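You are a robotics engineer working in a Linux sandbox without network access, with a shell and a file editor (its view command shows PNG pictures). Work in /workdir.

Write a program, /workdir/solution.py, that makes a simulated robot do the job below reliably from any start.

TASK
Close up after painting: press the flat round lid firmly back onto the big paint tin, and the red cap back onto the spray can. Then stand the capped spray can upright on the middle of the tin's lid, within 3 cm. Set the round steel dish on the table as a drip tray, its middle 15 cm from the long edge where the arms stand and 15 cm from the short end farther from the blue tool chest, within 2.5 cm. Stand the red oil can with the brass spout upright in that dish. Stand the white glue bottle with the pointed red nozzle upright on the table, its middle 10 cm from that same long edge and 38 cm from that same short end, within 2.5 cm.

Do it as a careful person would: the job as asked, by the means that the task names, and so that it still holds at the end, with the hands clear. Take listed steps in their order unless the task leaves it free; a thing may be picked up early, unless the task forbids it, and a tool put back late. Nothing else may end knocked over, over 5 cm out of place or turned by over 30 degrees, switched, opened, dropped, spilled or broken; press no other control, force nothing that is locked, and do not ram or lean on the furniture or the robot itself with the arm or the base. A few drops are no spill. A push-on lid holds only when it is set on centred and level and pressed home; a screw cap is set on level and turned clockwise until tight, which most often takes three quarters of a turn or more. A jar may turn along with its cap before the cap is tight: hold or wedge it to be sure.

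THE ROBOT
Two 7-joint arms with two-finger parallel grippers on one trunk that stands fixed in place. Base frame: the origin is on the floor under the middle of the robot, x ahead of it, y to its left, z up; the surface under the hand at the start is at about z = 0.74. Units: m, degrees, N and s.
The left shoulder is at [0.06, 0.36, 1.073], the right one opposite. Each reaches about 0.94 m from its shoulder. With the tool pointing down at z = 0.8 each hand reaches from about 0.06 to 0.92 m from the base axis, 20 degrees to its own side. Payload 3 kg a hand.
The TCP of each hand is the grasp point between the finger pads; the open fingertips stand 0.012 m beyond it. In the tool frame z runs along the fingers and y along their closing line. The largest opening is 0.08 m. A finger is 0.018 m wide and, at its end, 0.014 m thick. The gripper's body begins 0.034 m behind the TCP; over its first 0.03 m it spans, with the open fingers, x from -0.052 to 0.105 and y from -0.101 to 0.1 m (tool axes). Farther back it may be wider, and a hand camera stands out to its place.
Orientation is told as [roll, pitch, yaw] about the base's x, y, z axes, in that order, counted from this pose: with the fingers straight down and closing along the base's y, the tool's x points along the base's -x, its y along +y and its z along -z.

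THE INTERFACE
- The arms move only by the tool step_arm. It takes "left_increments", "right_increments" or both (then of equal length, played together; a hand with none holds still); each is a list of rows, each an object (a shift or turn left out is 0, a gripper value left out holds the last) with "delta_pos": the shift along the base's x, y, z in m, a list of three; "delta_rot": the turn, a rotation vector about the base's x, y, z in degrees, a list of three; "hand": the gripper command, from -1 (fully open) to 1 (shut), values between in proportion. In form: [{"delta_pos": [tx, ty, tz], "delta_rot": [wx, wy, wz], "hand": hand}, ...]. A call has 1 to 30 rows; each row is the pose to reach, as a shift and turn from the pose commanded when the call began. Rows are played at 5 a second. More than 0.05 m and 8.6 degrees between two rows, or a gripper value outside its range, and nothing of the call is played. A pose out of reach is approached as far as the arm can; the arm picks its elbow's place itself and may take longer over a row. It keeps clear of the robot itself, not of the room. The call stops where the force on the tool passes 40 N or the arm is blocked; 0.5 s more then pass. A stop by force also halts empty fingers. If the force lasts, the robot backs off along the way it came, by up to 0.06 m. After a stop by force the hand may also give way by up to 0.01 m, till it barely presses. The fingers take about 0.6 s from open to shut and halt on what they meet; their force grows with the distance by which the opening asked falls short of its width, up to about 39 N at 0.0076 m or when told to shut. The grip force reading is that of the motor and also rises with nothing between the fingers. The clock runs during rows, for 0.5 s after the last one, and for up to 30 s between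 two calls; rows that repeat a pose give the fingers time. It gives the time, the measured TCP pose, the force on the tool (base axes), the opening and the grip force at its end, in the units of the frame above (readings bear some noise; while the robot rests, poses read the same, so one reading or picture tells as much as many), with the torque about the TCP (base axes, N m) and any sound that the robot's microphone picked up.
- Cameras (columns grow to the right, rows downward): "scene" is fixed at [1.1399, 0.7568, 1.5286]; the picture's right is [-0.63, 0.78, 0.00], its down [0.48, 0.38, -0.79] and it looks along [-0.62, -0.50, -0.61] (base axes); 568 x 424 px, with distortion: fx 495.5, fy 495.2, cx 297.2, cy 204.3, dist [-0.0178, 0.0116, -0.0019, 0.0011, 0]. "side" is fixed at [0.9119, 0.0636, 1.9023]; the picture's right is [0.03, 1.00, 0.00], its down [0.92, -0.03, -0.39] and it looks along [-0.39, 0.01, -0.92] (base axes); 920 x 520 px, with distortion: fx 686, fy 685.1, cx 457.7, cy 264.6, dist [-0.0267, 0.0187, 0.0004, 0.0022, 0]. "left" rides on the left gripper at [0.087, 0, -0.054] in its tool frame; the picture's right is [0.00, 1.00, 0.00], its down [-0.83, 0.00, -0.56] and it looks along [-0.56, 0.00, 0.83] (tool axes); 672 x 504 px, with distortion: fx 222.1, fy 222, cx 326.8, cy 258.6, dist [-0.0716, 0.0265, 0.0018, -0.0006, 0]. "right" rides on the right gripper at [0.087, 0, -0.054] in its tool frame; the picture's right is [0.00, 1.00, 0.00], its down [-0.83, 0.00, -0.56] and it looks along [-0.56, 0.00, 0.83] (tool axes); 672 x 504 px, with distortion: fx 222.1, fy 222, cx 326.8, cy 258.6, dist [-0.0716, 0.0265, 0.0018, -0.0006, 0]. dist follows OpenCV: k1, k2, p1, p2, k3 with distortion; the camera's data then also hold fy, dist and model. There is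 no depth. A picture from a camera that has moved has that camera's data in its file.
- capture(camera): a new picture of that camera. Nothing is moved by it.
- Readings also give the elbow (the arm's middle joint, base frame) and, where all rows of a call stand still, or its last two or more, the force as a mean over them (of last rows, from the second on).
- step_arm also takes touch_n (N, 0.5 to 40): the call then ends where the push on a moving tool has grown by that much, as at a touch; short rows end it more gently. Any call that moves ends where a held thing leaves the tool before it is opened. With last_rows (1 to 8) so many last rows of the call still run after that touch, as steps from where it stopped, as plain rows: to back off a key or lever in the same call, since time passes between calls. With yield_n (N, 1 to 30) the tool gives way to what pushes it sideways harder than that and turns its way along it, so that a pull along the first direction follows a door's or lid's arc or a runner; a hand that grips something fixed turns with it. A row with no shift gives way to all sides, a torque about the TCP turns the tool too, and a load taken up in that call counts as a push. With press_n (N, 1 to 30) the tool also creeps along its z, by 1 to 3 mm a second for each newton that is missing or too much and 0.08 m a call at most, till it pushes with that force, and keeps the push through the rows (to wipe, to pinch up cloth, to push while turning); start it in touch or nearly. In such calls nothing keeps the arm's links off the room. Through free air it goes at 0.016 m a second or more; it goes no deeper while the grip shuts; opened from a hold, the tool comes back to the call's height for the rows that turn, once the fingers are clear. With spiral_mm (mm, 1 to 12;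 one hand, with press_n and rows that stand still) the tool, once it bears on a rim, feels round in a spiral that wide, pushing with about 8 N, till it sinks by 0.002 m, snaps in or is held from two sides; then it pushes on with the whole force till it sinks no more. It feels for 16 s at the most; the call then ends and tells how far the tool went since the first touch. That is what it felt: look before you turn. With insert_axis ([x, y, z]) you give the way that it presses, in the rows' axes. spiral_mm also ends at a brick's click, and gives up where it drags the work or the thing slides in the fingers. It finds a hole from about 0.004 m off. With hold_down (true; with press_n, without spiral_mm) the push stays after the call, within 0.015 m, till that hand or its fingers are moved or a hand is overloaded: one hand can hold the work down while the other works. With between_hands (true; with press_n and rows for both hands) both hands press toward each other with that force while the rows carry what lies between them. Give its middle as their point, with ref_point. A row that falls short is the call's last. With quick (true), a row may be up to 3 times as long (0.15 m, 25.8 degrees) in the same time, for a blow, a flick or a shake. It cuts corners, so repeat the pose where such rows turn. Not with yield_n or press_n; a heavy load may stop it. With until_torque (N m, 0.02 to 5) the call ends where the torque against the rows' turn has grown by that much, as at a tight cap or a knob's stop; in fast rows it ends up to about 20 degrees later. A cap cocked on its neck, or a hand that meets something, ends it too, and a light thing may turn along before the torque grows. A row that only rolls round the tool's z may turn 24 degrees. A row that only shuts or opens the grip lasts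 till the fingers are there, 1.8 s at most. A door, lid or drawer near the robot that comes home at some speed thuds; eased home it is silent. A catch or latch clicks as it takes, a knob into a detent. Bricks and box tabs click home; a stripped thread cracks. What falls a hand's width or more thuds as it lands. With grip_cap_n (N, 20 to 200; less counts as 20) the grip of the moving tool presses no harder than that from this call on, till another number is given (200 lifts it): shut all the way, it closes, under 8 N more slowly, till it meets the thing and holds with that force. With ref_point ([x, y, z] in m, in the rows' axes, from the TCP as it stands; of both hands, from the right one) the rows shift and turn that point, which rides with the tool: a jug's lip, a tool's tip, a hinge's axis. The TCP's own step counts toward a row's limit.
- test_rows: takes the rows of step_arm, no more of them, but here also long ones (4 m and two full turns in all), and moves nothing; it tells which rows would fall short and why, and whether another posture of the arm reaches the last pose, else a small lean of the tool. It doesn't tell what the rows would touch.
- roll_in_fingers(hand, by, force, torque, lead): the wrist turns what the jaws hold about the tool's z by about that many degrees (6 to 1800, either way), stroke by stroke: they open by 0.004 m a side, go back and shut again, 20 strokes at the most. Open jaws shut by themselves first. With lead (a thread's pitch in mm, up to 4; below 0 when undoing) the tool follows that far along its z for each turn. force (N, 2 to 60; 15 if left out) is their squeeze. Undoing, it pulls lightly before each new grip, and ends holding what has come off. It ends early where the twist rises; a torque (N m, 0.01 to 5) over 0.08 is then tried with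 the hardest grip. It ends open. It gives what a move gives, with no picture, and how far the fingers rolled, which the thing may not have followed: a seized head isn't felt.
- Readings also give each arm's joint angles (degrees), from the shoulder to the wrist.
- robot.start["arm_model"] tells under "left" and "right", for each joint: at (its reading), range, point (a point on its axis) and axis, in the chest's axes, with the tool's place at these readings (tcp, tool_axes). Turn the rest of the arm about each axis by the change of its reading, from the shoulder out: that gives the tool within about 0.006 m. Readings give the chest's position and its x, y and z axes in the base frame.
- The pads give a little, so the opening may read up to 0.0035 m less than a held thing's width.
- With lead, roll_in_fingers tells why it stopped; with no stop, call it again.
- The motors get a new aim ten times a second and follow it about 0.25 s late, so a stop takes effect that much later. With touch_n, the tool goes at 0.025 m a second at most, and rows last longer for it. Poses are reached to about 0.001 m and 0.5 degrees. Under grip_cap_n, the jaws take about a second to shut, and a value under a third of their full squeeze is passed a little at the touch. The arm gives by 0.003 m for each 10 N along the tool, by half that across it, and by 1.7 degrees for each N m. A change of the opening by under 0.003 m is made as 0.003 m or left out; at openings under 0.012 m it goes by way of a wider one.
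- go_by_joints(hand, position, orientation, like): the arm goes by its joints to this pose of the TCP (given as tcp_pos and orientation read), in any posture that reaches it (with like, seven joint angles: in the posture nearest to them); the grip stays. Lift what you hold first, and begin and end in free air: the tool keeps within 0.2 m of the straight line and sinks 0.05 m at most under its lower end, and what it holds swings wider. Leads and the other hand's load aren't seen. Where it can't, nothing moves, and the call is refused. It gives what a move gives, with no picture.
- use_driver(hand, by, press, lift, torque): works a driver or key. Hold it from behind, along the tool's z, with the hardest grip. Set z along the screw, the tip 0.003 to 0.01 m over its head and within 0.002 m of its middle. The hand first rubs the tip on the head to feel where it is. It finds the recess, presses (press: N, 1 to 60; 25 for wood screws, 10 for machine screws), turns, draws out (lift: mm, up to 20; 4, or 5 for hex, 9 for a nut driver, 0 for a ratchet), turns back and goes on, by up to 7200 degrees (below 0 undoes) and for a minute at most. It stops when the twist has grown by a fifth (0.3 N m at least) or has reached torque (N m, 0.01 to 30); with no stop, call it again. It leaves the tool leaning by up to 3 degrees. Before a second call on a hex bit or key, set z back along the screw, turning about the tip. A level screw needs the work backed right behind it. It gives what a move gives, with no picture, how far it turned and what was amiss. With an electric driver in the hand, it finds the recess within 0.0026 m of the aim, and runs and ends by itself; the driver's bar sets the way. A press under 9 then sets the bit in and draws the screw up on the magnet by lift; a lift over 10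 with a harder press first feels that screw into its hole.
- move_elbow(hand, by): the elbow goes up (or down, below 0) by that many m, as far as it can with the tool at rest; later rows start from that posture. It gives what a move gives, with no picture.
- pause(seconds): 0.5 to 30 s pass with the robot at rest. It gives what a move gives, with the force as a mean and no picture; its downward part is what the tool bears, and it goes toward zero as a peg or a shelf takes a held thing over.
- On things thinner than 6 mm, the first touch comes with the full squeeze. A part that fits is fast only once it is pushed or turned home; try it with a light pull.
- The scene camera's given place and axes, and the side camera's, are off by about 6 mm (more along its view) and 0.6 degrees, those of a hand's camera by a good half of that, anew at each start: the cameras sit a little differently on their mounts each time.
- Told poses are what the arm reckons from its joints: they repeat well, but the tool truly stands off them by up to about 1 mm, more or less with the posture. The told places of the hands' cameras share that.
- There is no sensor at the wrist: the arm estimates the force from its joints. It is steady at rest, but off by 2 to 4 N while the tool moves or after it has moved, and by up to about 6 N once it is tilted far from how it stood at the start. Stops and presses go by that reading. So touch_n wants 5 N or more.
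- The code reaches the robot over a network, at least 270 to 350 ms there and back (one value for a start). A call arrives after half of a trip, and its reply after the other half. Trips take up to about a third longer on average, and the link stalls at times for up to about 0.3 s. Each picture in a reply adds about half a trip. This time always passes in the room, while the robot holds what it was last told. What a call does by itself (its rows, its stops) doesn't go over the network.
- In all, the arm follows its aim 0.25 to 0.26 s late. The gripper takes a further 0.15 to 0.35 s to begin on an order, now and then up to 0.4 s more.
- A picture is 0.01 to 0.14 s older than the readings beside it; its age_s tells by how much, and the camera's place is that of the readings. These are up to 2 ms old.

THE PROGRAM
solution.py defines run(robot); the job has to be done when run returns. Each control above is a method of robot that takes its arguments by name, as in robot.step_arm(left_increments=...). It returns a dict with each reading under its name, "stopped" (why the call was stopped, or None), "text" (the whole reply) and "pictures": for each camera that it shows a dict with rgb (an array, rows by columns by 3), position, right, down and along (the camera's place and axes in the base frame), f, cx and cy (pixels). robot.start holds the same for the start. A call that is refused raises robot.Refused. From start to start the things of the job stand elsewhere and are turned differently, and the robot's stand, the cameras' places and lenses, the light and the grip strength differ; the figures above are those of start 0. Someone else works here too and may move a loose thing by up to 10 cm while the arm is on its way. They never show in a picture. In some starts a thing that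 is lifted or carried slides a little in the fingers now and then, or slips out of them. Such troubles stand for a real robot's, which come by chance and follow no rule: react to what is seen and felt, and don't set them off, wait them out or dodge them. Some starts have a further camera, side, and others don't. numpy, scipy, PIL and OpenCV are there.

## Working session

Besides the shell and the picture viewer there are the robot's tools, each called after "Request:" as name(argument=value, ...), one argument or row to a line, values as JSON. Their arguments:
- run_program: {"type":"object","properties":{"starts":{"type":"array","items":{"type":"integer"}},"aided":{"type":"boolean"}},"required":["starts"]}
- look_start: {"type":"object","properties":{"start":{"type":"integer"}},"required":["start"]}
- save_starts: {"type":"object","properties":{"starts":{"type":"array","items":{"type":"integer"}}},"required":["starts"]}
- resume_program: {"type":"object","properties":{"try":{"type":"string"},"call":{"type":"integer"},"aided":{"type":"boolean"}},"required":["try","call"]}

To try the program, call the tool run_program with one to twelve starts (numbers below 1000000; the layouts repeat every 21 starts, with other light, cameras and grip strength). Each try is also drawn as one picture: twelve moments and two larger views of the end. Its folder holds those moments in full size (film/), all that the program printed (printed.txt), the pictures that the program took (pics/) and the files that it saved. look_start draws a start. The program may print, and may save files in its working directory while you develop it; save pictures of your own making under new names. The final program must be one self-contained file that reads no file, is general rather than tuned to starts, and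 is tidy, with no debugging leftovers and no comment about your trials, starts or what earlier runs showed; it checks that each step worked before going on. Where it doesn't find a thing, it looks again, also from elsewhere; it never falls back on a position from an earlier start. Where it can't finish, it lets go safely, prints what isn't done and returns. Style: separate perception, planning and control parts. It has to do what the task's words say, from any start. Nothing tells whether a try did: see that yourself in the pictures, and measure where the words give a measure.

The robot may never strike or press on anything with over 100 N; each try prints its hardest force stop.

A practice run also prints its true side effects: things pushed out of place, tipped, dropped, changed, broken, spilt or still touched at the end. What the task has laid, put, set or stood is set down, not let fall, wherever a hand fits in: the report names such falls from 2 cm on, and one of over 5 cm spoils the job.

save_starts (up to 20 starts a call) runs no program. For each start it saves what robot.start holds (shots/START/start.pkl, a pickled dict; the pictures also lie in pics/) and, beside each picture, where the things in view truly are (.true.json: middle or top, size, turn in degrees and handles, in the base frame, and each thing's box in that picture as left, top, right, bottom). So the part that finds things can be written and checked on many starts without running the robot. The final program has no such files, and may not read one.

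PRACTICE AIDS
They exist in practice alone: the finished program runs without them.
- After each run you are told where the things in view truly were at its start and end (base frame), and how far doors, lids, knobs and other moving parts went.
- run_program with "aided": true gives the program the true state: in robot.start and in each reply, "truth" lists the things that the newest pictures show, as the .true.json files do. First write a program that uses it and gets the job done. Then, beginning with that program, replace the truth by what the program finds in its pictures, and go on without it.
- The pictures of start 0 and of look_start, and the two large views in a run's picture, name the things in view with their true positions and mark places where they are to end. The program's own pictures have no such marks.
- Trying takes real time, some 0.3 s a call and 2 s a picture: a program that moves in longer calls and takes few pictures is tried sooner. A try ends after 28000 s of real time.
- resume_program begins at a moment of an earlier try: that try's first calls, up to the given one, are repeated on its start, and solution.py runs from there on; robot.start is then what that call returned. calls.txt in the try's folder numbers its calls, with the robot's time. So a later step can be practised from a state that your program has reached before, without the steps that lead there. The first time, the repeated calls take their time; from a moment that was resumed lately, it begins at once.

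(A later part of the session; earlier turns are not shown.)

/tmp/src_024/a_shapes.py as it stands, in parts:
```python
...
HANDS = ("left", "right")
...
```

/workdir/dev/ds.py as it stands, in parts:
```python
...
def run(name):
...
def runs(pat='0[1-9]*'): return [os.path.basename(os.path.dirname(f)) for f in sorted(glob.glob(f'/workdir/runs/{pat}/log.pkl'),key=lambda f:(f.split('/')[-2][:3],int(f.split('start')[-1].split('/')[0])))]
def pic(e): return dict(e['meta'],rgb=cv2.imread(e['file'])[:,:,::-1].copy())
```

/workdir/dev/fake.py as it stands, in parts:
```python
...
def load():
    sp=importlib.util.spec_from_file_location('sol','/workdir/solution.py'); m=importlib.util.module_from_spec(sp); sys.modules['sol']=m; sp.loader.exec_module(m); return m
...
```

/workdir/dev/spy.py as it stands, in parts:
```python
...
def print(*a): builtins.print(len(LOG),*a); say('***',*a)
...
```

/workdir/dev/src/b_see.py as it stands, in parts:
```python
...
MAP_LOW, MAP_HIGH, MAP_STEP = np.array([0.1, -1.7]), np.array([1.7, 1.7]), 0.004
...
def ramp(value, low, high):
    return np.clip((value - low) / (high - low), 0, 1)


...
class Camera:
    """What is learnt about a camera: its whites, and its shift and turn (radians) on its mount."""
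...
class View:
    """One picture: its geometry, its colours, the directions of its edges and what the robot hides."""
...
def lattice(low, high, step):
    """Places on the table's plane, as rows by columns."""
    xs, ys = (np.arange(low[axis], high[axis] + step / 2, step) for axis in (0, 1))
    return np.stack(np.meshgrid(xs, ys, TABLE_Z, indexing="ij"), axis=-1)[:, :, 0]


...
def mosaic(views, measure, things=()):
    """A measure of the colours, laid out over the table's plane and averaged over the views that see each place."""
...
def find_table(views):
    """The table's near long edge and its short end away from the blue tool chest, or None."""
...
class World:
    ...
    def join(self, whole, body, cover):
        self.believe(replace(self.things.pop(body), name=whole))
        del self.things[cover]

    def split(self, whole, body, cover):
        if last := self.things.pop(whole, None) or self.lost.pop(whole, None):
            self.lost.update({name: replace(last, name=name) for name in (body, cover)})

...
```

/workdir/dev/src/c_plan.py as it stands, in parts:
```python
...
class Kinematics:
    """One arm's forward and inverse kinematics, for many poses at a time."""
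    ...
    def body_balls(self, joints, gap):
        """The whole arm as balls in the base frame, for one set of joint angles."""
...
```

```bash
cd /workdir; cat dev/src/e_job.py | head -330
```

```text
# ======================================================================================
# The job
# ======================================================================================

# The steps in their order, by the thing that each one moves.
STEPS = {
    "lid": "press the lid onto the paint tin",
    "cap": "press the cap onto the spray can",
    "capped can": "stand the capped spray can on the tin's lid",
    "dish": "set the dish in its place",
    "oil": "stand the oil can in the dish",
    "glue": "stand the glue bottle in its place",
}
CLOSED_BY = {"lid": "closed tin", "cap": "capped can"}
TABLE_PLACES = {"dish": (0.15, 0.15), "glue": (0.10, 0.38)}
NEAR_ENOUGH = {"capped can": 0.02, "dish": 0.016, "oil": 0.022, "glue": 0.016}
MAX_ATTEMPTS, MAX_HINDRANCES = 8, 4
HOVER = 0.08
LID_STROKE = 0.18
# How high over its support a thing is held while the cameras check both.
CHECK_HEIGHT = {"can": 0.07, "closed tin": 0.04, "dish": 0.055, "table": 0.03}

PARK = {"left": np.array([0.43, 0.76, 1.14, 0, 0, -35]), "right": np.array([0.43, -0.76, 1.14, 0, 0, 45])}
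# Pairs of poses, left and right, from which the hands' cameras see the table from all sides.
SURVEY = np.array([((0.46, 0.25, 1.09, 0, 20, 0), (0.42, -0.30, 1.06, 0, 20, 0)),
                   ((0.68, 0.24, 1.09, 0, -5, 40), (0.62, -0.34, 1.06, 0, 0, 55)),
                   ((0.66, 0.46, 1.09, 0, 10, -25), (0.64, -0.08, 1.08, 0, 5, 0)),
                   ((0.52, 0.48, 1.06, 0, 0, -75), (0.48, -0.02, 1.08, 0, 10, -55))])


def needed_for(name):
    """The things that a step works on: the one it moves, and the one that it goes on."""
    return {name, SEATS[name][0]} if name in SEATS else {name}


class Job:
    """Takes the steps in their order, checks each one, and takes again whatever has not worked."""

    def __init__(self, robot):
        self.link = Link(robot)
        self.world = World()
        self.planner = Planner(robot.start, self.world)
        self.arms = {hand: Arm(self.link, hand) for hand in HANDS}
        self.cameras = {name: Camera() for name in (*HANDS, *robot.start["pictures"])}
        self.fixed_cameras = [name for name in self.cameras if name not in HANDS]
        self.grip = None
        self.fallen, self.abandoned = set(), set()
        self.hindrances = 0

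    # ---- The order of work ----

    def do(self):
        self.survey()
        attempts = dict.fromkeys(STEPS, 0)
        for _ in range(3):
            while name := next((name for name in self.workable() if attempts[name] < MAX_ATTEMPTS), None):
                attempts[name] += 1
                self.attempt(self.take_step, name)
            if self.attempt(self.inspect) and not self.workable():
                return

    def attempt(self, action, *arguments):
        try:
            self.find_lost_things()
            action(*arguments)
            return True
        except Trouble as trouble:
            print(f"Trouble: {trouble}")
            self.hindrances += isinstance(trouble, Hindered)
            with contextlib.suppress(Trouble):
                self.recover(trouble)
        if self.hindrances >= MAX_HINDRANCES:
            raise Trouble("the arms keep being stopped on their way")
        return False

    def goal(self, name):
        if name in TABLE_PLACES:
            return Goal(self.world.table.place(*TABLE_PLACES[name]))
        return Goal(self.world.seat(name), SEATS[name][0], self.goal("glue").foot if name == "oil" else None)

    def is_done(self, name):
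        things = self.world.things
        if name in CLOSED_BY:
            return CLOSED_BY[name] in self.world.obstacles
        if not needed_for(name) <= things.keys() or name in self.fallen or self.holder(name):
            return False
        return things[name].tilt < 5 and np.linalg.norm(things[name].foot - self.goal(name).foot) < NEAR_ENOUGH[name]

    def undone(self):
        return [name for name in STEPS if not self.is_done(name)]

    def workable(self):
        """The steps not done whose things are there, and have not been given up for lost."""
        return [name for name in self.undone() if needed_for(name) <= self.world.obstacles.keys() - self.abandoned]

    def holder(self, name):
        return next((arm for arm in self.arms.values() if arm.load and arm.load.name == name), None)

    def take_step(self, name):
        if not self.holder(name):
            self.empty_hands()
        if name == "lid":
            self.close_tin()
        elif name == "cap":
            self.cap_can()
        elif not self.is_done(name):
            self.leave(self.bring(name, lambda: self.goal(name)))

    def inspect(self):
        """Take the hands clear and see that everything is still where it was left."""
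        self.empty_hands()
        self.park()
        self.world.refresh(self.look(*self.cameras), list(self.world.things))

    def recover(self, trouble):
        """Bring what is known about the hands' loads up to date after trouble."""
        if self.link.heard("pop"):
            self.note_pop()
        for arm in self.arms.values():
            if arm.load and (isinstance(trouble, Slipped) or not self.grip.holds(arm.gap)):
                self.note_fall(arm)
        if self.holder("cap") and "can" in self.world.lost:
            self.look_under_cap(self.holder("cap"))
        if isinstance(trouble, (Hindered, NoWay)):
            self.empty_hands()
            self.park()

    def note_fall(self, arm):
        self.world.note_standing(arm.load.carried_to(arm.pose))
        self.world.lose(arm.load.name)
        self.fallen.add(arm.load.name)
        arm.release(self.grip.opening)
        arm.shift(0.05 * UP)
        self.link.call("pause", seconds=2)
        if self.link.heard("pop"):
            self.note_pop()

    def look_under_cap(self, arm):
        """See whether the lifted cap is on after all, and has taken the can along."""
        load = Thing("can", arm.load.point(0, -CAN_SHOULDER), arm.load.axes)
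        can = load.carried_to(arm.pose)
        if self.world.adopt([self.world.refined(self.look(arm.hand, *self.fixed_cameras), can, LOOSE)], 0.6):
            self.world.join("capped can", "can", "cap")
            arm.load = replace(load, name="capped can")

    def note_pop(self):
        """The cap has come off the can; a hand that held them may still hold one of the two."""
        self.link.sounds.clear()
        arm = self.holder("capped can")
        if arm:
            self.world.note_standing(arm.load.carried_to(arm.pose))
        self.world.split("capped can", "can", "cap")
        if arm:
            name, height = ("cap", CAN_SHOULDER) if np.linalg.norm(arm.load.foot) > CAN_SHOULDER else ("can", 0)
            arm.load = Thing(name, arm.load.point(0, height), arm.load.axes)
            self.world.believe(arm.load.carried_to(arm.pose))

    # ---- Looking ----

    def look(self, *cameras):
        robot = np.vstack([self.planner.arms[hand].body_balls(np.radians(arm.reading("joint angles")), arm.gap)
                           for hand, arm in self.arms.items()])
        return [View(self.link.picture(name), self.cameras[name], name in HANDS, robot) for name in cameras]

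    def survey(self):
        """Look the table over, and again from other poses while something is missing."""
        views = []
        for rise, turn in ((0, 0), (0.06, 30), (0.06, -30)):
            for poses in SURVEY + [0, 0, rise, 0, 0, turn]:
                move_together(self.link, dict(zip(self.arms.values(), poses)))
                views += self.look(*HANDS)
            move_together(self.link, {arm: PARK[hand] for hand, arm in self.arms.items()})
            views += self.look(*self.fixed_cameras)
            if self.world.discover(views):
                break
        if self.world.table is None:
            raise Trouble("the table's edges or the blue tool chest were not found")

    def watch(self, arm, *focus):
        """Look with this arm's camera and the fixed ones, and bring what is known up to date.

        It is trouble if a thing in focus is gone. Returns whether the arm's load was measured.
        """
        views = self.look(*([arm.hand] if arm else []), *self.fixed_cameras)
        held = arm.load.name if arm and arm.load else None
        if held:
            self.world.believe(arm.load.carried_to(arm.pose))
        measured = held in focus and self.world.refresh_held(views, held, arm.pose)
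        if measured:
            arm.load = self.world.things[held].relative_to(arm.pose)
        self.world.refresh(views, focus, held)
        return measured

    def look_round(self, place):
        """Views of a place from several sides, taken with the nearest free hand."""
        arm = min((arm for arm in self.arms.values() if not arm.load),
                  key=lambda arm: level_distance(place, self.planner.arms[arm.hand].shoulder))
        views = []
        for pose in self.planner.lookouts(arm.hand, place):
            with contextlib.suppress(NoWay):
                self.reach_for(arm, pose, FULL_GAP)
                views += self.look(arm.hand)
        self.park()
        return views + self.look(*self.fixed_cameras)

    def find_lost_things(self):
        """Look from where the hands are, then from all round; a quick look or a wide search must be surer."""
        for name in sorted(self.world.lost.keys() - self.abandoned, key=lambda name: (name in SEATS, name)):
            place = self.world.lost[name].foot
            nearest = min(HANDS, key=lambda hand: level_distance(self.arms[hand].aim, place))
            if not self.world.seek(self.look(nearest, *self.fixed_cameras), name, 0.25, 1.2):
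                self.empty_hands()
                views = self.look_round(place)
                if not (self.world.seek(views, name, 0.25, 1.0) or self.world.seek(views, name, 0.75, 1.3)):
                    print(f"The {name} is nowhere to be seen.")
                    self.abandoned.add(name)

    # ---- Getting about ----

    def park(self, but=None):
        for hand, arm in self.arms.items():
            if arm is not but and level_distance(arm.aim, PARK[hand]) > 0.02:
                self.go(arm, PARK[hand])

    def go(self, arm, pose, gap=None, ignore=(), may_unwind=True):
        """Take a clear route to the pose; an arm that runs into its joints' ends is unwound and goes on."""
        try:
            arm.move(self.planner.route(arm.hand, arm.aim, pose, max(arm.gap, gap or 0), arm.load, ignore), gap=gap)
        except FellShort:
            if not may_unwind:
                raise
            free = self.planner.unwinding(arm.hand, arm.aim, arm.reading("joint angles"), arm.gap, arm.load)
            arm.take_posture(free, self.planner.arms[arm.hand].posture(free))
            self.go(arm, pose, gap, ignore, may_unwind=False)

    def travel(self, arm, pose, gap=None, ignore=()):
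        self.park(but=arm)
        self.go(arm, pose, gap, ignore)

    def reach_for(self, arm, pose, gap):
        """Take an empty hand to a new place of work, in the posture that the planner reckons with."""
        kinematics = self.planner.arms[arm.hand]
        if np.abs(arm.reading("joint angles") - kinematics.posture(pose))[:3].max() > 35:
            self.travel(arm, kinematics.ready_pose(pose), gap)
            with contextlib.suppress(Trouble):
                arm.take_posture(arm.aim, kinematics.posture(arm.aim))
        self.travel(arm, pose, gap)

    # ---- Picking up and setting down ----

    def close_on(self, arm, thing, grip):
        arm.set_gap(0)
        if not grip.holds(arm.gap):
            gap = arm.gap
            arm.set_gap(grip.opening)
            raise Trouble(f"the fingers shut to {1000 * gap:.0f} mm, which is no hold on the {thing.name}")
        arm.load, self.grip = thing.relative_to(arm.pose), grip

    def pick(self, name, goal):
        """Take hold of a thing in a way that suits its goal. Returns the arm."""
        for _ in range(4):
            transfer = self.planner.transfer(self.world.thing(name), goal())
            if transfer is None:
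                self.make_room(name, goal())
                raise Trouble(f"no hand has room to move the {name}")
            arm, planned = self.arms[transfer.hand], transfer.grip.pose
            self.reach_for(arm, shifted(planned, HOVER * UP), transfer.grip.opening)
            self.watch(arm, name)
            thing = self.world.thing(name)
            grip = min(grips_on(thing), key=lambda grip: pose_distance(grip.pose, planned))
            if pose_distance(grip.pose, planned) < 0.025 and level_distance(grip.pose, planned) < 0.008:
                arm.move([shifted(grip.pose, rise * UP) for rise in (HOVER, HOVER / 2)], STEADY)
                self.watch(arm, name)
                if level_distance(self.world.thing(name).foot, thing.foot) < 0.006:
                    self.grasp(arm, thing, grip)
                    return arm
        raise Trouble(f"the {name} does not stay in one place")

    def grasp(self, arm, thing, grip):
        try:
            if arm.feel(grip.pose, 0.005) and pose_distance(arm.aim, grip.pose) > 0.008:
                arm.shift(HOVER / 2 * UP)
                raise Trouble(f"the hand met something on its way down to the {thing.name}")
            self.close_on(arm, thing, grip)
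        except Trouble:
            self.planner.failed_grips.append(grip)
            raise

    def bring(self, name, goal):
        """Carry a thing to its goal, which may move meanwhile, and lower it till it rests. Returns the arm."""
        arm = self.holder(name) or self.pick(name, goal)
        hover = CHECK_HEIGHT[goal().support]
        for _ in range(4):
            cost, planned = self.planner.best_place(arm.hand, arm.aim, arm.load, self.grip.opening, goal())
            if not np.isfinite(cost):
                raise NoWay(f"the {arm.hand} hand has no room to set the {name} down")
            self.travel(arm, shifted(planned, hover * UP))
            undone = self.undone()
            doubt = 0.015 if self.watch(arm, name, goal().support) else 0.04
            if self.undone() != undone:
                raise Trouble("something that was in its place has been moved")
            place = placing(planned, arm.load, goal().foot)
            if level_distance(place, planned) < 0.015:
                break
        else:
            raise Trouble(f"the place for the {name} keeps changing")
        arm.move(shifted(place, hover * UP))
        if not arm.feel(shifted(place, -0.015 * UP), 0.003) or arm.aim[2] > place[2] + doubt:
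            arm.move(shifted(place, hover * UP))
            raise Trouble(f"the {name} did not come to rest at the height of its place")
        return arm

    def let_go(self, arm):
        """Open the fingers on a thing that stands, and draw the hand up."""
        thing = arm.load.carried_to(arm.pose)
        self.world.note_standing(thing)
        self.fallen.discard(thing.name)
        arm.release(self.grip.opening)
        arm.shift(HOVER * UP, STEADY)

    def leave(self, arm):
        name = arm.load.name
        self.let_go(arm)
        self.watch(arm, name)

    def spare_goal(self, name, *keep_free):
        keep_free = [*keep_free, *(self.goal(name).foot for name in TABLE_PLACES)]
        return self.planner.spare_place(self.world.thing(name), keep_free)

    def set_aside(self, name):
```

View /workdir/runs/039_start112/film.png

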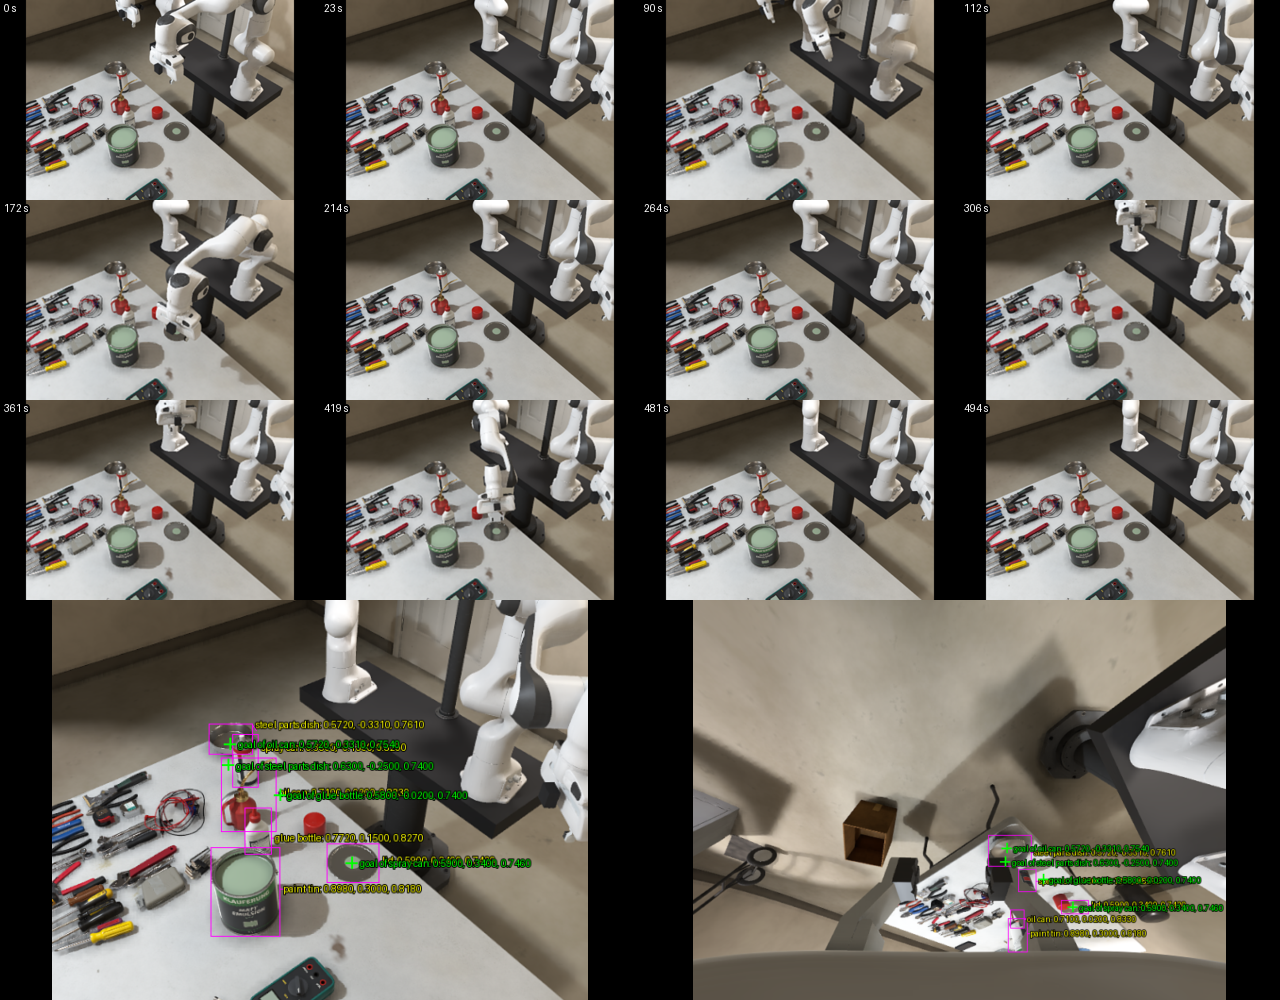

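```bash
cd /workdir/dev; cat ds.py; cat > tab.py <<'E'
from replay import *
import sys
def survey_views(run,rounds=1):
    P=ds.run(run)
    try: start=pickle.load(open(f'/workdir/runs/{run}/log.pkl','rb'))['start']
    except Exception: start=pickle.load(open(f'/workdir/runs/039_start112/log.pkl','rb'))['start']
    K={h:Kinematics(start,h) for h in HANDS}; cams={}; views=[]
    fixed={e['cam'] for e in P if e['cam'] not in HANDS and e['n']>0}
    for e in sorted((e for e in P if e['n']>0),key=lambda e:e['n'])[:rounds*(8+len(fixed))]:
        rd=e['readings']
        robot=np.vstack([K[h].body_balls(np.radians(rd[h+'_joint angles']),rd[h+'_finger_gap']) for h in HANDS])
        v=View(ds.pic(e),cams.setdefault(e['cam'],Camera()),e['cam'] in HANDS,robot); v.rgb=ds.pic(e)['rgb']; v.name=e['cam']; views.append(v)
    return views
def colour_mosaic(views):
    return np.dstack([mosaic(views,lambda hue,level,c=c:hue[...,c]*(level+0.05)) for c in range(3)])
if __name__=='__main__':
    views=survey_views(sys.argv[1])
    print(find_table(views)); print({v.name:np.median(v.camera.whites,0) for v in views})
    blue = mosaic(views, lambda hue, level: ramp(hue[..., 2] - hue[..., 1], 0.2, 0.3) * ramp(level, 0.7, 0.55))
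    sm=ndimage.gaussian_filter(blue, 0.04 / MAP_STEP); print(sm.max(),lattice(MAP_LOW, MAP_HIGH, MAP_STEP).reshape(-1, 3)[np.argmax(sm)])
    im=np.vstack([np.clip(colour_mosaic(views)*200,0,255),np.dstack([blue*255,sm/sm.max()*255,blue*255])])
    cv2.imwrite('v/a.png',im[...,::-1])
    cv2.imwrite('v/b.png',np.vstack([np.hstack([cv2.resize(v.rgb,(400,300)) for v in views[i:8:2]]) for i in (0,1)])[...,::-1])
E
python3 tab.py 039_start112
```

```text
import glob,os,pickle,cv2,numpy as np,functools,json
@functools.lru_cache(None)
def run(name):
    d='/workdir/runs/'+name; D=pickle.load(open(d+'/log.pkl','rb'))
    files=sorted(glob.glob(d+'/pics/*.png'),key=lambda f:int(os.path.basename(f).split('_')[0]))
    files=[f for f in files if not os.path.basename(f).startswith('000_')]
    out=[]; rd=D['start']; k=0
    for e in D['log']:
        if 'left_tcp_pos' in e['rep']: rd=e['rep']
        for cam,meta in e['pics'].items():
            assert cam in os.path.basename(files[k]),(files[k],cam)
            out.append(dict(run=name,n=e['n'],tag=e['tag'],cam=cam,file=files[k],meta=meta,readings=rd,truth=e['truth'],fresh=e['fresh'])); k+=1
    return out
def start(name): return pickle.load(open('/workdir/runs/'+name+'/log.pkl','rb'))['start']
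def runs(pat='0[1-9]*'): return [os.path.basename(os.path.dirname(f)) for f in sorted(glob.glob(f'/workdir/runs/{pat}/log.pkl'),key=lambda f:(f.split('/')[-2][:3],int(f.split('start')[-1].split('/')[0])))]
def pic(e): return dict(e['meta'],rgb=cv2.imread(e['file'])[:,:,::-1].copy())
None
{'left': array([227.5, 229.5, 214.5], dtype=float32), 'right': array([227. , 222.5, 198.5], dtype=float32), 'scene': array([208.5, 212. , 217. ], dtype=float32), 'side': array([208., 206., 204.], dtype=float32)}
0.06165018537861507 [ 1.152 -0.28   0.74 ][ WARN:0@9.120] global loadsave.cpp:1063 imwrite_ Unsupported depth image for selected encoder is fallbacked to CV_8U.
```

View /workdir/dev/v/a.png

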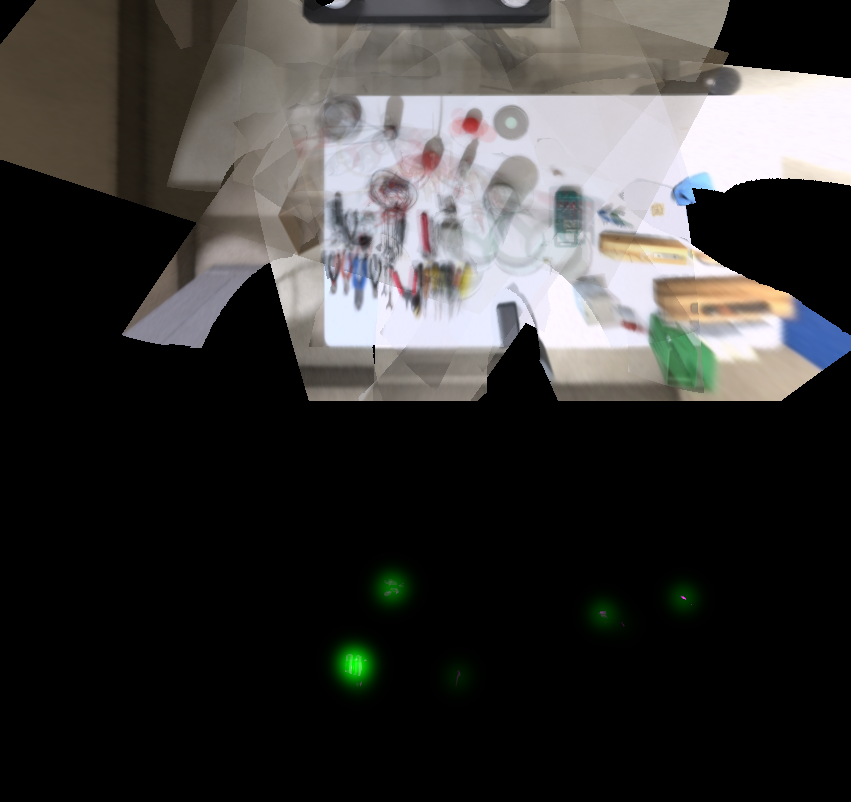

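View /workdir/dev/v/b.png

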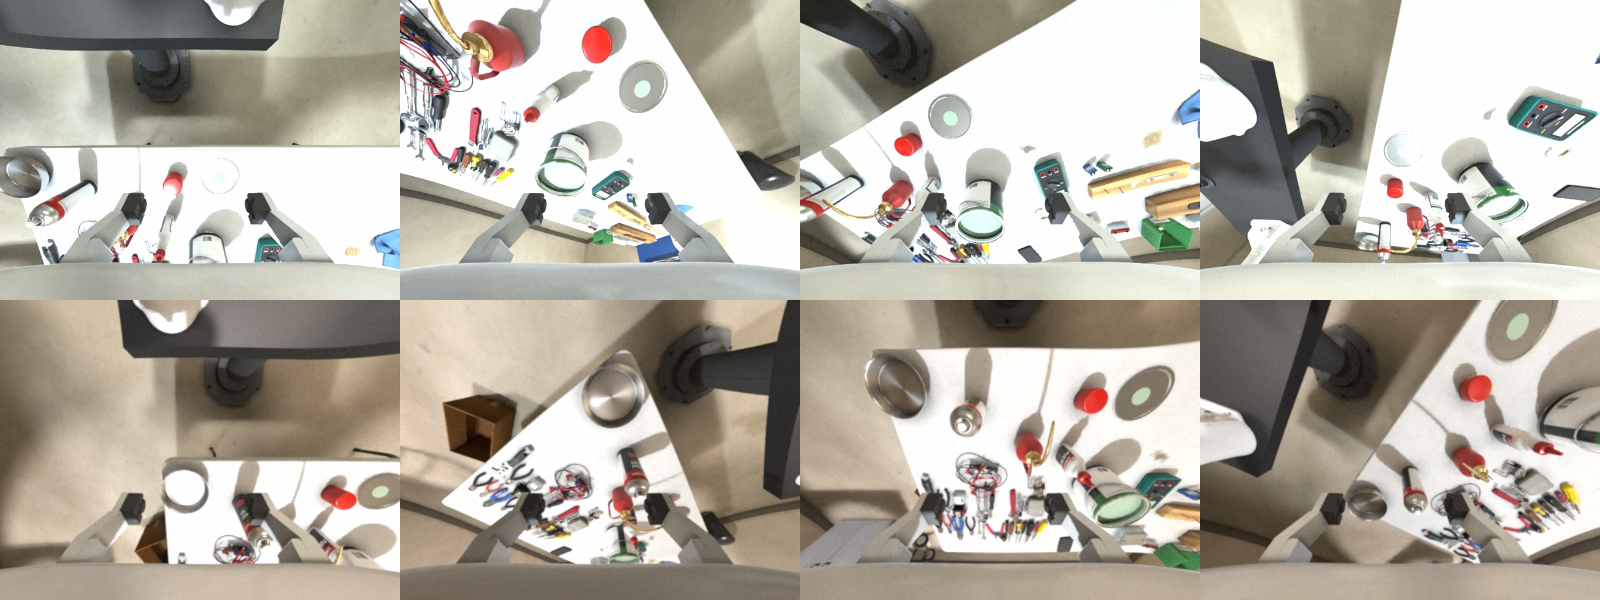

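```bash
cd /workdir/dev; nproc; cat > bluestat.py <<'E'
from tab import *
from multiprocessing import Pool
def one(run):
    try:
        P=ds.run(run)
        if not P or not P[0]['tag'].startswith('survey'): return None
        views=survey_views(run)
    except Exception as e: return f'{run} ERR {e!r}'
    places=lattice(MAP_LOW, MAP_HIGH, MAP_STEP); out=[]
    for m,s in ((lambda hue, level: ramp(hue[..., 2] - hue[..., 1], 0.2, 0.3) * ramp(level, 0.7, 0.55),0.04),(lambda hue, level: ramp(hue[..., 2] - hue[..., 1], 0.2, 0.3),0.04),(lambda hue, level: ramp(hue[..., 2] - hue[..., 1], 0.2, 0.3),0.08)):
        b=ndimage.gaussian_filter(mosaic(views,m),s/MAP_STEP)
        out.append('%.2f %.2f %.3f'%(b[places[...,1]>1.3].max(),b[(places[...,1]>0.5)&(places[...,1]<1.2)].max(),b[places[...,1]<0.5].max()))
    col=colour_mosaic(views); b=ndimage.gaussian_filter(mosaic(views,m),0.02/MAP_STEP)*(places[...,1]>1.3); c=np.median(col[b>0.9*b.max()],0)
    return f'{run:14s} '+' | '.join(out)+f'  {c} {np.median(views[0].camera.whites,0)}'
if __name__=='__main__':
    seen={}
    for r in ds.runs('0[1-9]*'): 
        try:
            if ds.run(r) and ds.run(r)[0]['tag'].startswith('survey'): seen[r.split('_')[1]]=r
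        except Exception as e: pass
    pickle.dump(list(seen.values()),open('surveys.pkl','wb'))
    with Pool(4) as p:
        for o in p.imap(one,seen.values()):
            if o: print(o,flush=True)
E
OMP_NUM_THREADS=1 timeout 560 python3 bluestat.py
```

```text
2
035_start1     0.92 0.12 0.123 | 0.92 0.36 0.305 | 0.58 0.15 0.108  [0.169 0.268 0.451] [179.5 176.5 172.5]
031_start2     0.84 0.04 0.056 | 0.84 0.23 0.203 | 0.51 0.09 0.070  [0.18 0.29 0.49] [219.  217.  213.5]
035_start3     0.78 0.11 0.062 | 0.78 0.39 0.243 | 0.46 0.19 0.084  [0.166 0.273 0.463] [186.5 193.  195. ]
031_start4     0.84 0.05 0.055 | 0.84 0.25 0.274 | 0.47 0.09 0.096  [0.165 0.27  0.461] [196. 193. 194.]
038_start5     0.75 0.16 0.090 | 0.75 0.39 0.249 | 0.44 0.19 0.087  [0.172 0.272 0.456] [225.5  220.25 211.  ]
031_start6     0.73 0.13 0.126 | 0.73 0.36 0.275 | 0.43 0.16 0.093  [0.168 0.27  0.453] [195.5 197.5 190.5]
038_start7     0.97 0.05 0.043 | 0.97 0.20 0.246 | 0.66 0.07 0.085  [0.162 0.258 0.445] [206.5 208.  213. ]
024_start8     0.84 0.04 0.087 | 0.84 0.25 0.259 | 0.53 0.10 0.089  [0.176 0.283 0.473] [210.  208.  200.5]
035_start9     0.85 0.12 0.094 | 0.85 0.30 0.265 | 0.46 0.12 0.089  [0.181 0.286 0.482] [200. 200. 201.]
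031_start10    0.87 0.16 0.074 | 0.87 0.45 0.239 | 0.56 0.22 0.085  [0.169 0.278 0.478] [180.  186.5 191. ]
035_start11    0.79 0.13 0.096 | 0.79 0.41 0.272 | 0.48 0.17 0.092  [0.154 0.258 0.443] [150.5 158.5 158.5]
035_start12    0.95 0.06 0.144 | 0.95 0.41 0.277 | 0.63 0.20 0.101  [0.16  0.261 0.443] [174.  174.5 171. ]
035_start13    0.79 0.10 0.134 | 0.79 0.37 0.310 | 0.47 0.17 0.107  [0.181 0.287 0.486] [191.5 189.  189.5]
037_start14    0.80 0.14 0.107 | 0.80 0.44 0.254 | 0.46 0.21 0.085  [0.171 0.273 0.464] [206.  200.5 196. ]
024_start15    0.35 0.19 0.199 | 0.35 0.48 0.305 | 0.15 0.24 0.107  [0.141 0.239 0.42 ] [159.  156.  153.5]
035_start16    0.25 0.12 0.146 | 0.25 0.37 0.300 | 0.10 0.16 0.100  [0.172 0.267 0.443] [224.  223.5 216. ]
035_start17    0.95 0.17 0.062 | 0.95 0.39 0.253 | 0.59 0.17 0.089  [0.175 0.287 0.483] [193.5 199.  199. ]
025_start18    0.81 0.10 0.152 | 0.81 0.40 0.307 | 0.47 0.20 0.113  [0.182 0.288 0.483] [203. 208. 214.]
035_start19    0.97 0.05 0.084 | 0.97 0.29 0.261 | 0.65 0.11 0.091  [0.159 0.256 0.442] [200.   195.75 193.5 ]
025_start20    0.89 0.08 0.138 | 0.89 0.38 0.288 | 0.52 0.16 0.098  [0.147 0.242 0.416] [163.5 153.5 144.5]
026_start21    0.72 0.15 0.151 | 0.72 0.48 0.314 | 0.39 0.23 0.108  [0.166 0.268 0.46 ] [176.  180.  191.5]
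016_start40    0.97 0.04 0.061 | 0.97 0.17 0.220 | 0.68 0.06 0.079  [0.177 0.284 0.477] [176.  179.5 179. ]
016_start41    0.89 0.04 0.131 | 0.89 0.22 0.283 | 0.54 0.08 0.098  [0.156 0.263 0.45 ] [144.  150.  149.5]
016_start42    0.62 0.16 0.165 | 0.62 0.46 0.296 | 0.31 0.22 0.107  [0.161 0.258 0.444] [186.  187.5 189. ]
016_start43    0.83 0.08 0.119 | 0.83 0.29 0.283 | 0.42 0.12 0.097  [0.144 0.242 0.418] [163.5 166.5 164.5]
016_start44    0.80 0.17 0.053 | 0.80 0.39 0.214 | 0.46 0.19 0.072  [0.184 0.268 0.439] [219.  197.5 179. ]
016_start45    0.85 0.06 0.067 | 0.85 0.35 0.236 | 0.49 0.14 0.086  [0.198 0.301 0.5  ] [204.  209.  210.5]
016_start46    0.69 0.04 0.063 | 0.69 0.27 0.227 | 0.39 0.10 0.076  [0.166 0.264 0.446] [193.  189.5 190. ]
016_start47    0.63 0.17 0.129 | 0.63 0.44 0.289 | 0.25 0.21 0.098  [0.147 0.244 0.424] [175.  182.  185.5]
016_start48    0.73 0.12 0.116 | 0.73 0.42 0.295 | 0.42 0.20 0.100  [0.172 0.281 0.477] [174.  185.5 190.5]
016_start49    0.95 0.14 0.041 | 0.95 0.42 0.241 | 0.59 0.19 0.084  [0.175 0.287 0.489] [176.5 194.  200.5]
030_start50    0.78 0.01 0.097 | 0.78 0.13 0.258 | 0.43 0.04 0.089  [0.19  0.294 0.489] [219.5 217.5 216.5]
016_start51    0.92 0.07 0.110 | 0.92 0.30 0.283 | 0.61 0.12 0.096  [0.166 0.265 0.446] [201.5 197.  191. ]
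023_start0     0.86 0.11 0.139 | 0.86 0.37 0.320 | 0.56 0.18 0.110  [0.187 0.298 0.501] [209.  219.5 223.5]
026_start34    0.69 0.17 0.174 | 0.69 0.49 0.315 | 0.36 0.23 0.107  [0.152 0.255 0.442] [170.  169.5 166.5]
026_start23    0.73 0.06 0.072 | 0.73 0.27 0.286 | 0.42 0.10 0.098  [0.186 0.286 0.478] [202. 203. 208.]
026_start30    0.84 0.05 0.129 | 0.84 0.29 0.310 | 0.43 0.12 0.109  [0.189 0.297 0.504] [206.  207.5 212. ]
026_start31    0.79 0.06 0.142 | 0.79 0.29 0.300 | 0.33 0.11 0.103  [0.167 0.273 0.463] [186.  189.5 184.5]
026_start36    0.60 0.11 0.134 | 0.60 0.38 0.322 | 0.30 0.18 0.111  [0.185 0.285 0.474] [231.5 220.5 211.5]
026_start38    0.97 0.04 0.083 | 0.97 0.15 0.230 | 0.66 0.05 0.079  [0.186 0.283 0.468] [224.  213.  195.5]
027_start52    0.88 0.02 0.106 | 0.88 0.22 0.267 | 0.49 0.07 0.089  [0.169 0.276 0.465] [198.  195.5 189. ]
028_start53    0.68 0.14 0.142 | 0.68 0.41 0.304 | 0.36 0.19 0.105  [0.174 0.279 0.477] [209.5 214.  214. ]
027_start54    0.97 0.05 0.169 | 0.97 0.34 0.317 | 0.69 0.16 0.110  [0.172 0.273 0.459] [181.5 180.5 172. ]
030_start55    0.79 0.15 0.130 | 0.79 0.42 0.313 | 0.48 0.20 0.106  [0.164 0.267 0.459] [184.5 185.5 185. ]
028_start56    0.85 0.17 0.151 | 0.85 0.39 0.309 | 0.54 0.19 0.109  [0.151 0.251 0.431] [205.  205.  203.5]
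030_start57    0.44 0.12 0.125 | 0.44 0.39 0.273 | 0.20 0.19 0.094  [0.171 0.27  0.456] [185.5 183.5 181. ]
027_start58    0.58 0.18 0.141 | 0.58 0.41 0.297 | 0.29 0.20 0.101  [0.155 0.256 0.436] [179.  194.5 205.5]
027_start59    0.98 0.06 0.049 | 0.98 0.26 0.257 | 0.70 0.09 0.091  [0.167 0.267 0.453] [197.  200.5 204.5]
027_start60    0.82 0.17 0.142 | 0.82 0.44 0.316 | 0.48 0.21 0.106  [0.161 0.257 0.438] [173.  169.  164.5]
027_start61    0.94 0.06 0.110 | 0.94 0.14 0.245 | 0.55 0.05 0.083  [0.159 0.26  0.44 ] [193.  193.  182.5]
027_start62    0.92 0.06 0.109 | 0.92 0.32 0.287 | 0.58 0.14 0.099  [0.167 0.267 0.449] [210.5 215.  213. ]
027_start63    0.81 0.13 0.122 | 0.81 0.32 0.247 | 0.46 0.14 0.083  [0.159 0.256 0.431] [207.  201.5 193.5]
030_start68    0.73 0.17 0.143 | 0.73 0.46 0.301 | 0.42 0.22 0.105  [0.151 0.253 0.438] [182.5 185.5 188. ]
030_start74    0.79 0.15 0.095 | 0.79 0.44 0.272 | 0.45 0.21 0.093  [0.172 0.277 0.472] [211.  215.5 227.5]
030_start76    0.69 0.05 0.144 | 0.69 0.31 0.325 | 0.31 0.12 0.109  [0.171 0.276 0.466] [190.  191.  192.5]
032_start77    0.85 0.18 0.159 | 0.85 0.41 0.322 | 0.55 0.19 0.109  [0.158 0.254 0.433] [188.5 185.  177.5]
035_start78    0.47 0.18 0.159 | 0.47 0.48 0.294 | 0.23 0.24 0.102  [0.155 0.248 0.424] [182.5 181.  168.5]
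030_start79    0.25 0.22 0.169 | 0.25 0.54 0.292 | 0.10 0.27 0.103  [0.136 0.226 0.388] [169.  175.5 174. ]
030_start80    0.96 0.04 0.086 | 0.96 0.19 0.245 | 0.60 0.07 0.083  [0.166 0.261 0.434] [192.5 187.  181. ]
030_start81    0.80 0.16 0.216 | 0.80 0.46 0.336 | 0.47 0.23 0.117  [0.155 0.253 0.433] [167.5 168.  170. ]
035_start82    0.97 0.15 0.101 | 0.97 0.39 0.271 | 0.63 0.19 0.092  [0.196 0.307 0.509] [196.  198.5 195. ]
038_start94    0.90 0.04 0.100 | 0.90 0.33 0.258 | 0.55 0.13 0.093  [0.175 0.273 0.463] [181.  184.5 189.5]
036_start95    0.73 0.17 0.098 | 0.73 0.38 0.249 | 0.42 0.17 0.083  [0.153 0.25  0.429] [190. 184. 175.]
036_start96    0.95 0.06 0.157 | 0.95 0.30 0.305 | 0.63 0.14 0.111  [0.148 0.232 0.394] [197.5 181.5 169.5]
036_start97    0.76 0.14 0.182 | 0.76 0.33 0.333 | 0.43 0.14 0.112  [0.153 0.252 0.436] [205.  199.5 195.5]
036_start98    0.71 0.18 0.132 | 0.71 0.48 0.301 | 0.41 0.24 0.107  [0.155 0.253 0.437] [172.5 175.5 176. ]
038_start99    0.35 0.19 0.142 | 0.35 0.46 0.304 | 0.15 0.22 0.103  [0.148 0.243 0.416] [187.5 188.5 187.5]
036_start100   0.46 0.14 0.140 | 0.46 0.42 0.286 | 0.21 0.20 0.097  [0.16  0.261 0.444] [201.5 195.  187. ]
038_start101   0.98 0.14 0.066 | 0.98 0.38 0.261 | 0.67 0.17 0.090  [0.173 0.275 0.463] [190. 186. 181.]
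036_start102   0.90 0.15 0.122 | 0.90 0.38 0.309 | 0.58 0.18 0.103  [0.164 0.266 0.447] [208.5 221.  223. ]
037_start103   0.98 0.04 0.087 | 0.98 0.27 0.252 | 0.65 0.09 0.086  [0.171 0.277 0.47 ] [178. 180. 184.]
036_start104   0.92 0.07 0.124 | 0.92 0.29 0.286 | 0.56 0.12 0.097  [0.154 0.254 0.433] [173.5 168.  163. ]
036_start105   0.83 0.16 0.151 | 0.83 0.48 0.281 | 0.49 0.23 0.095  [0.156 0.266 0.453] [157.5 158.5 151. ]
039_start106   0.89 0.05 0.124 | 0.89 0.31 0.275 | 0.55 0.12 0.094  [0.169 0.269 0.448] [202.5 200.5 192. ]
039_start107   0.89 0.13 0.076 | 0.89 0.36 0.211 | 0.55 0.16 0.072  [0.157 0.259 0.44 ] [181. 194. 194.]
039_start108   0.82 0.05 0.075 | 0.82 0.34 0.248 | 0.48 0.13 0.086  [0.157 0.267 0.459] [185.5 193.  196.5]
039_start109   0.85 0.05 0.084 | 0.85 0.32 0.264 | 0.51 0.12 0.090  [0.168 0.275 0.467] [191.5 190.  189. ]
039_start110   0.65 0.19 0.133 | 0.65 0.42 0.299 | 0.36 0.19 0.102  [0.145 0.234 0.407] [165.5 167.5 168.5]
039_start111   0.78 0.13 0.149 | 0.78 0.38 0.314 | 0.44 0.18 0.110  [0.173 0.274 0.461] [184.75 179.5  181.5 ]
039_start112   0.00 0.01 0.062 | 0.97 0.30 0.309 | 0.65 0.09 0.110  [0.319 0.508 0.896] [227.5 229.5 214.5]
039_start113   0.74 0.16 0.063 | 0.74 0.34 0.182 | 0.40 0.15 0.061  [0.158 0.261 0.45 ] [197.5 192.5 183. ]
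039_start114   0.95 0.15 0.073 | 0.95 0.37 0.344 | 0.67 0.17 0.118  [0.178 0.284 0.481] [223. 221. 222.]
039_start115   0.77 0.07 0.055 | 0.77 0.29 0.227 | 0.43 0.11 0.079  [0.155 0.245 0.417] [168.  166.5 159. ]
039_start116   0.73 0.18 0.163 | 0.73 0.40 0.291 | 0.42 0.19 0.099  [0.144 0.231 0.403] [199.  189.5 181.5]
039_start117   0.97 0.05 0.143 | 0.97 0.39 0.290 | 0.71 0.18 0.099  [0.191 0.303 0.515] [223.25 221.5  221.  ]
```

```bash
cd /workdir/dev; cat > satstat.py <<'E'
import ds,pickle,numpy as np,cv2,collections
for r in pickle.load(open('surveys.pkl','rb')):
    S=collections.defaultdict(list)
    P=ds.run(r)
    for e in P[:10]+P[10::7]:
        im=cv2.imread(e['file']); S[e['cam']].append(((im.min(2)>245).mean(),np.percentile(im[...,1],90),cv2.Laplacian(im[...,1],cv2.CV_32F).std()))
    o={k:(round(max(x[0] for x in v),2),int(np.median([x[1] for x in v])),int(np.median([x[2] for x in v]))) for k,v in S.items()}
    if any(v[0]>0.15 or v[1]<140 or v[2]<5 for v in o.values()): print(r,{k:(float(v[0]),v[1],v[2]) for k,v in o.items()})
E
python3 satstat.py; sed -n 330,520p src/e_job.py
```

```text
016_start46 {'left': (0.0, 181, 8), 'right': (0.1, 226, 22), 'scene': (0.0, 128, 17), 'side': (0.0, 200, 22)}
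039_start112 {'left': (0.42, 255, 18), 'right': (0.23, 246, 9), 'scene': (0.0, 201, 19), 'side': (0.0, 205, 13)}
039_start114 {'left': (0.02, 219, 13), 'right': (0.53, 255, 15), 'scene': (0.01, 208, 21), 'side': (0.0, 206, 13)}
    def set_aside(self, name):
        spare = self.spare_goal(name)
        self.leave(self.bring(name, lambda: spare))

    def make_room(self, name, goal):
        """Move a thing that can't be taken to its goal to a roomier place, or what is in its way; else look again."""
        thing = self.world.thing(name)
        for mover in filter(None, (self.planner.in_the_way(thing, goal), thing)):
            spare = self.spare_goal(mover.name, goal.foot, mover.foot)
            if self.planner.transfer(mover, spare):
                self.leave(self.bring(mover.name, lambda: spare))
                return
        self.world.refresh(self.look_round(thing.foot), [name])

    def put_down(self, arm):
        """Lower the load, if there is one, onto what is right below it."""
        if arm.load:
            height = arm.load.carried_to(arm.aim).foot[2] - TABLE_Z
            if arm.feel(shifted(arm.aim, -(height + 0.02) * UP), 0.005):
                self.let_go(arm)

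    def empty_hands(self):
        for arm in self.arms.values():
            try:
                if arm.load and arm.load.name == "lid":
                    self.lay_lid(arm, self.grip.pose)
                elif arm.load:
                    self.set_aside(arm.load.name)
            except (Hindered, NoWay):
                self.put_down(arm)
                raise

    def give_up(self):
        """Set down whatever is still held, and take the hands clear."""
        put_downs = [functools.partial(self.put_down, arm) for arm in self.arms.values()]
        for action in (self.empty_hands, *put_downs, self.park):
            with contextlib.suppress(Trouble):
                action()

    # ---- The cap ----

    def cap_can(self):
        if self.world.thing("can").tilt > 5:
            self.empty_hands()
            self.set_aside("can")
        arm = self.bring("cap", lambda: self.goal("cap"))
        for force in (22, 30):
            arm.bear_down(force, 1.6)
            if self.link.heard("snap"):
                self.let_go(arm)
                self.world.join("capped can", "can", "cap")
                return
        arm.shift(0.06 * UP)
        raise Trouble("the cap did not snap on")

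    # ---- The lid ----

    def close_tin(self):
        """The lid is too flat to grip where it lies: slide it over the table's edge and pinch it there."""
        arm = self.arms["left" if self.world.table.along[1] > 0 else "right"]
        if not arm.load and level_distance(self.world.thing("lid").foot, self.world.seat("lid")) > TIN_RADIUS:
            self.drag_lid(arm)
            self.pinch_lid(arm)
        if arm.load:
            self.carry_lid(arm)
        self.press_lid(arm)

    def fingertip_pose(self, arm, place, gap, ignore):
        """A pose with the fingertips just over a place."""
        poses = np.array([np.r_[place + 0.024 * UP, 0, -lean, yaw] for yaw in YAWS for lean in (0, 10, 20, 30, 42)])
        return self.planner.best_pose(arm.hand, poses, gap, -poses[:, 4] / 15, ignore)

    def drag_lid(self, arm):
        """The fingertips creep ahead over the lid, so each stroke is short and begins behind its middle."""
        gap, ignore = 0.04, ("lid", "table")
        pose = self.fingertip_pose(arm, self.world.thing("lid").foot, gap, ignore)
        self.reach_for(arm, shifted(pose, HOVER * UP), gap)
        path = None
        for _ in range(10):
            self.watch(arm, "lid")
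            lid, table = self.world.thing("lid"), self.world.table
            near = path is not None and level_distance(lid.foot, path[-1]) < 0.04
            path = path[-1:] if near else self.planner.lid_ledge(arm.hand, lid)
            slide = (path[0] - lid.foot) * (1 - UP)
            if len(path) == 1 and abs(slide @ table.inward) < 0.005 and abs(slide @ table.along) < 0.03:
                return
            slide = min(np.linalg.norm(slide), LID_STROKE) * unit(slide)
            pose = self.fingertip_pose(arm, lid.foot - 0.13 * slide + 0.01 * table.inward, gap, ignore)
            self.travel(arm, pose, gap, ("lid",))
            arm.feel(shifted(pose, -0.016 * UP), 0.003)
            arm.bear_down(10, 0.6, slide + 0.15 * (slide @ table.along) * table.along, GENTLE)
            self.world.note_standing(Thing("lid", lid.foot + 0.9 * slide))
            arm.shift(0.09 * UP)
        raise Trouble("the lid did not slide to the table's edge")

    def pinch_lid(self, arm):
        lid = self.world.thing("lid")
        pinch = self.planner.best_pose(arm.hand, self.planner.lid_pinches(arm.hand, lid.foot), 0.03,
                                       np.array([0, 0, 0.2]), ("lid", "table"), (0, 0.1, 0.2))
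        ahead = tool_axes(pinch)[:, 2]
        self.travel(arm, shifted(pinch, -0.055 * ahead), 0.03)
        self.watch(None)
        if level_distance(self.world.thing("lid").foot, lid.foot) > 0.01:
            raise Trouble("the lid has been moved")
        arm.move(shifted(pinch, -0.026 * ahead), GENTLE)
        arm.feel(pinch, 0.005)
        try:
            self.close_on(arm, lid, Grip(pinch, 0.025, LID_HEIGHT))
        except Trouble:
            arm.shift(-0.055 * ahead, GENTLE)
            raise

    def carry_lid(self, arm):
        for _ in range(4):
            self.travel(arm, shifted(self.planner.lid_laying(arm.hand, arm.load), 0.03 * UP))
            tin = self.world.thing("tin")
            self.watch(arm)
            if self.world.thing("tin") is tin:
                self.lay_lid(arm, shifted(arm.aim, -0.03 * UP))
                return
        raise Trouble("the tin does not stay in one place")

    def lay_lid(self, arm, pose):
        self.travel(arm, shifted(pose, 0.008 * UP))
        arm.feel(shifted(pose, 0.0005 * UP))
        self.world.note_standing(arm.load.carried_to(arm.pose))
        arm.release(self.grip.opening)
        arm.shift(-0.035 * tool_axes(pose)[:, 2], GENTLE)

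    def seat_lid(self, arm):
        """With shut fingers, slide the lid into its seat on the tin. Returns the pose over its middle."""
        for _ in range(8):
            seat = self.world.seat("lid")
            pose = self.fingertip_pose(arm, seat + LID_HEIGHT * UP, 0, ("lid", "tin"))
            self.reach_for(arm, shifted(pose, 0.07 * UP), 0)
            self.watch(arm, "lid")
            slide = (seat - self.world.thing("lid").foot) * (1 - UP)
            if level_distance(seat, self.world.seat("lid")) > 0:
                continue
            if np.linalg.norm(slide) > TIN_RADIUS:
                raise Trouble("the lid is not on the tin")
            if np.linalg.norm(slide) < 0.0027 or self.link.heard("snap"):
                break
            inside_rim = shifted(pose, -0.063 * unit(slide))
            arm.move([shifted(inside_rim, 0.02 * UP), inside_rim])
            arm.feel(shifted(inside_rim, -0.02 * UP))
            arm.rub(8, slide + min(0.002, 0.3 * np.linalg.norm(slide)) * unit(slide))
            self.world.note_standing(Thing("lid", seat))
            arm.shift(0.015 * UP)
        return pose

    def press_lid(self, arm):
        pose = self.seat_lid(arm)
        arm.move(pose)
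        arm.feel(shifted(pose, -0.02 * UP))
        arm.press_home((15, 25, 30, 33, 35, 37))
        arm.shift(HOVER * UP)
        if not self.link.heard("snap"):
            self.world.refresh(self.look_round(pose[:3]), ("tin", "lid"))
            raise Trouble("the lid did not snap home")
        self.link.sounds.clear()
        self.world.join("closed tin", "tin", "lid")


def run(robot):
    job = Job(robot)
    try:
        job.do()
    except Exception as trouble:  # Whatever ends the job, the hands are to be emptied safely.
        print(f"Trouble: {trouble}")
    job.give_up()
    for name in job.undone():
        print(f"Not done: {STEPS[name]}.")
```

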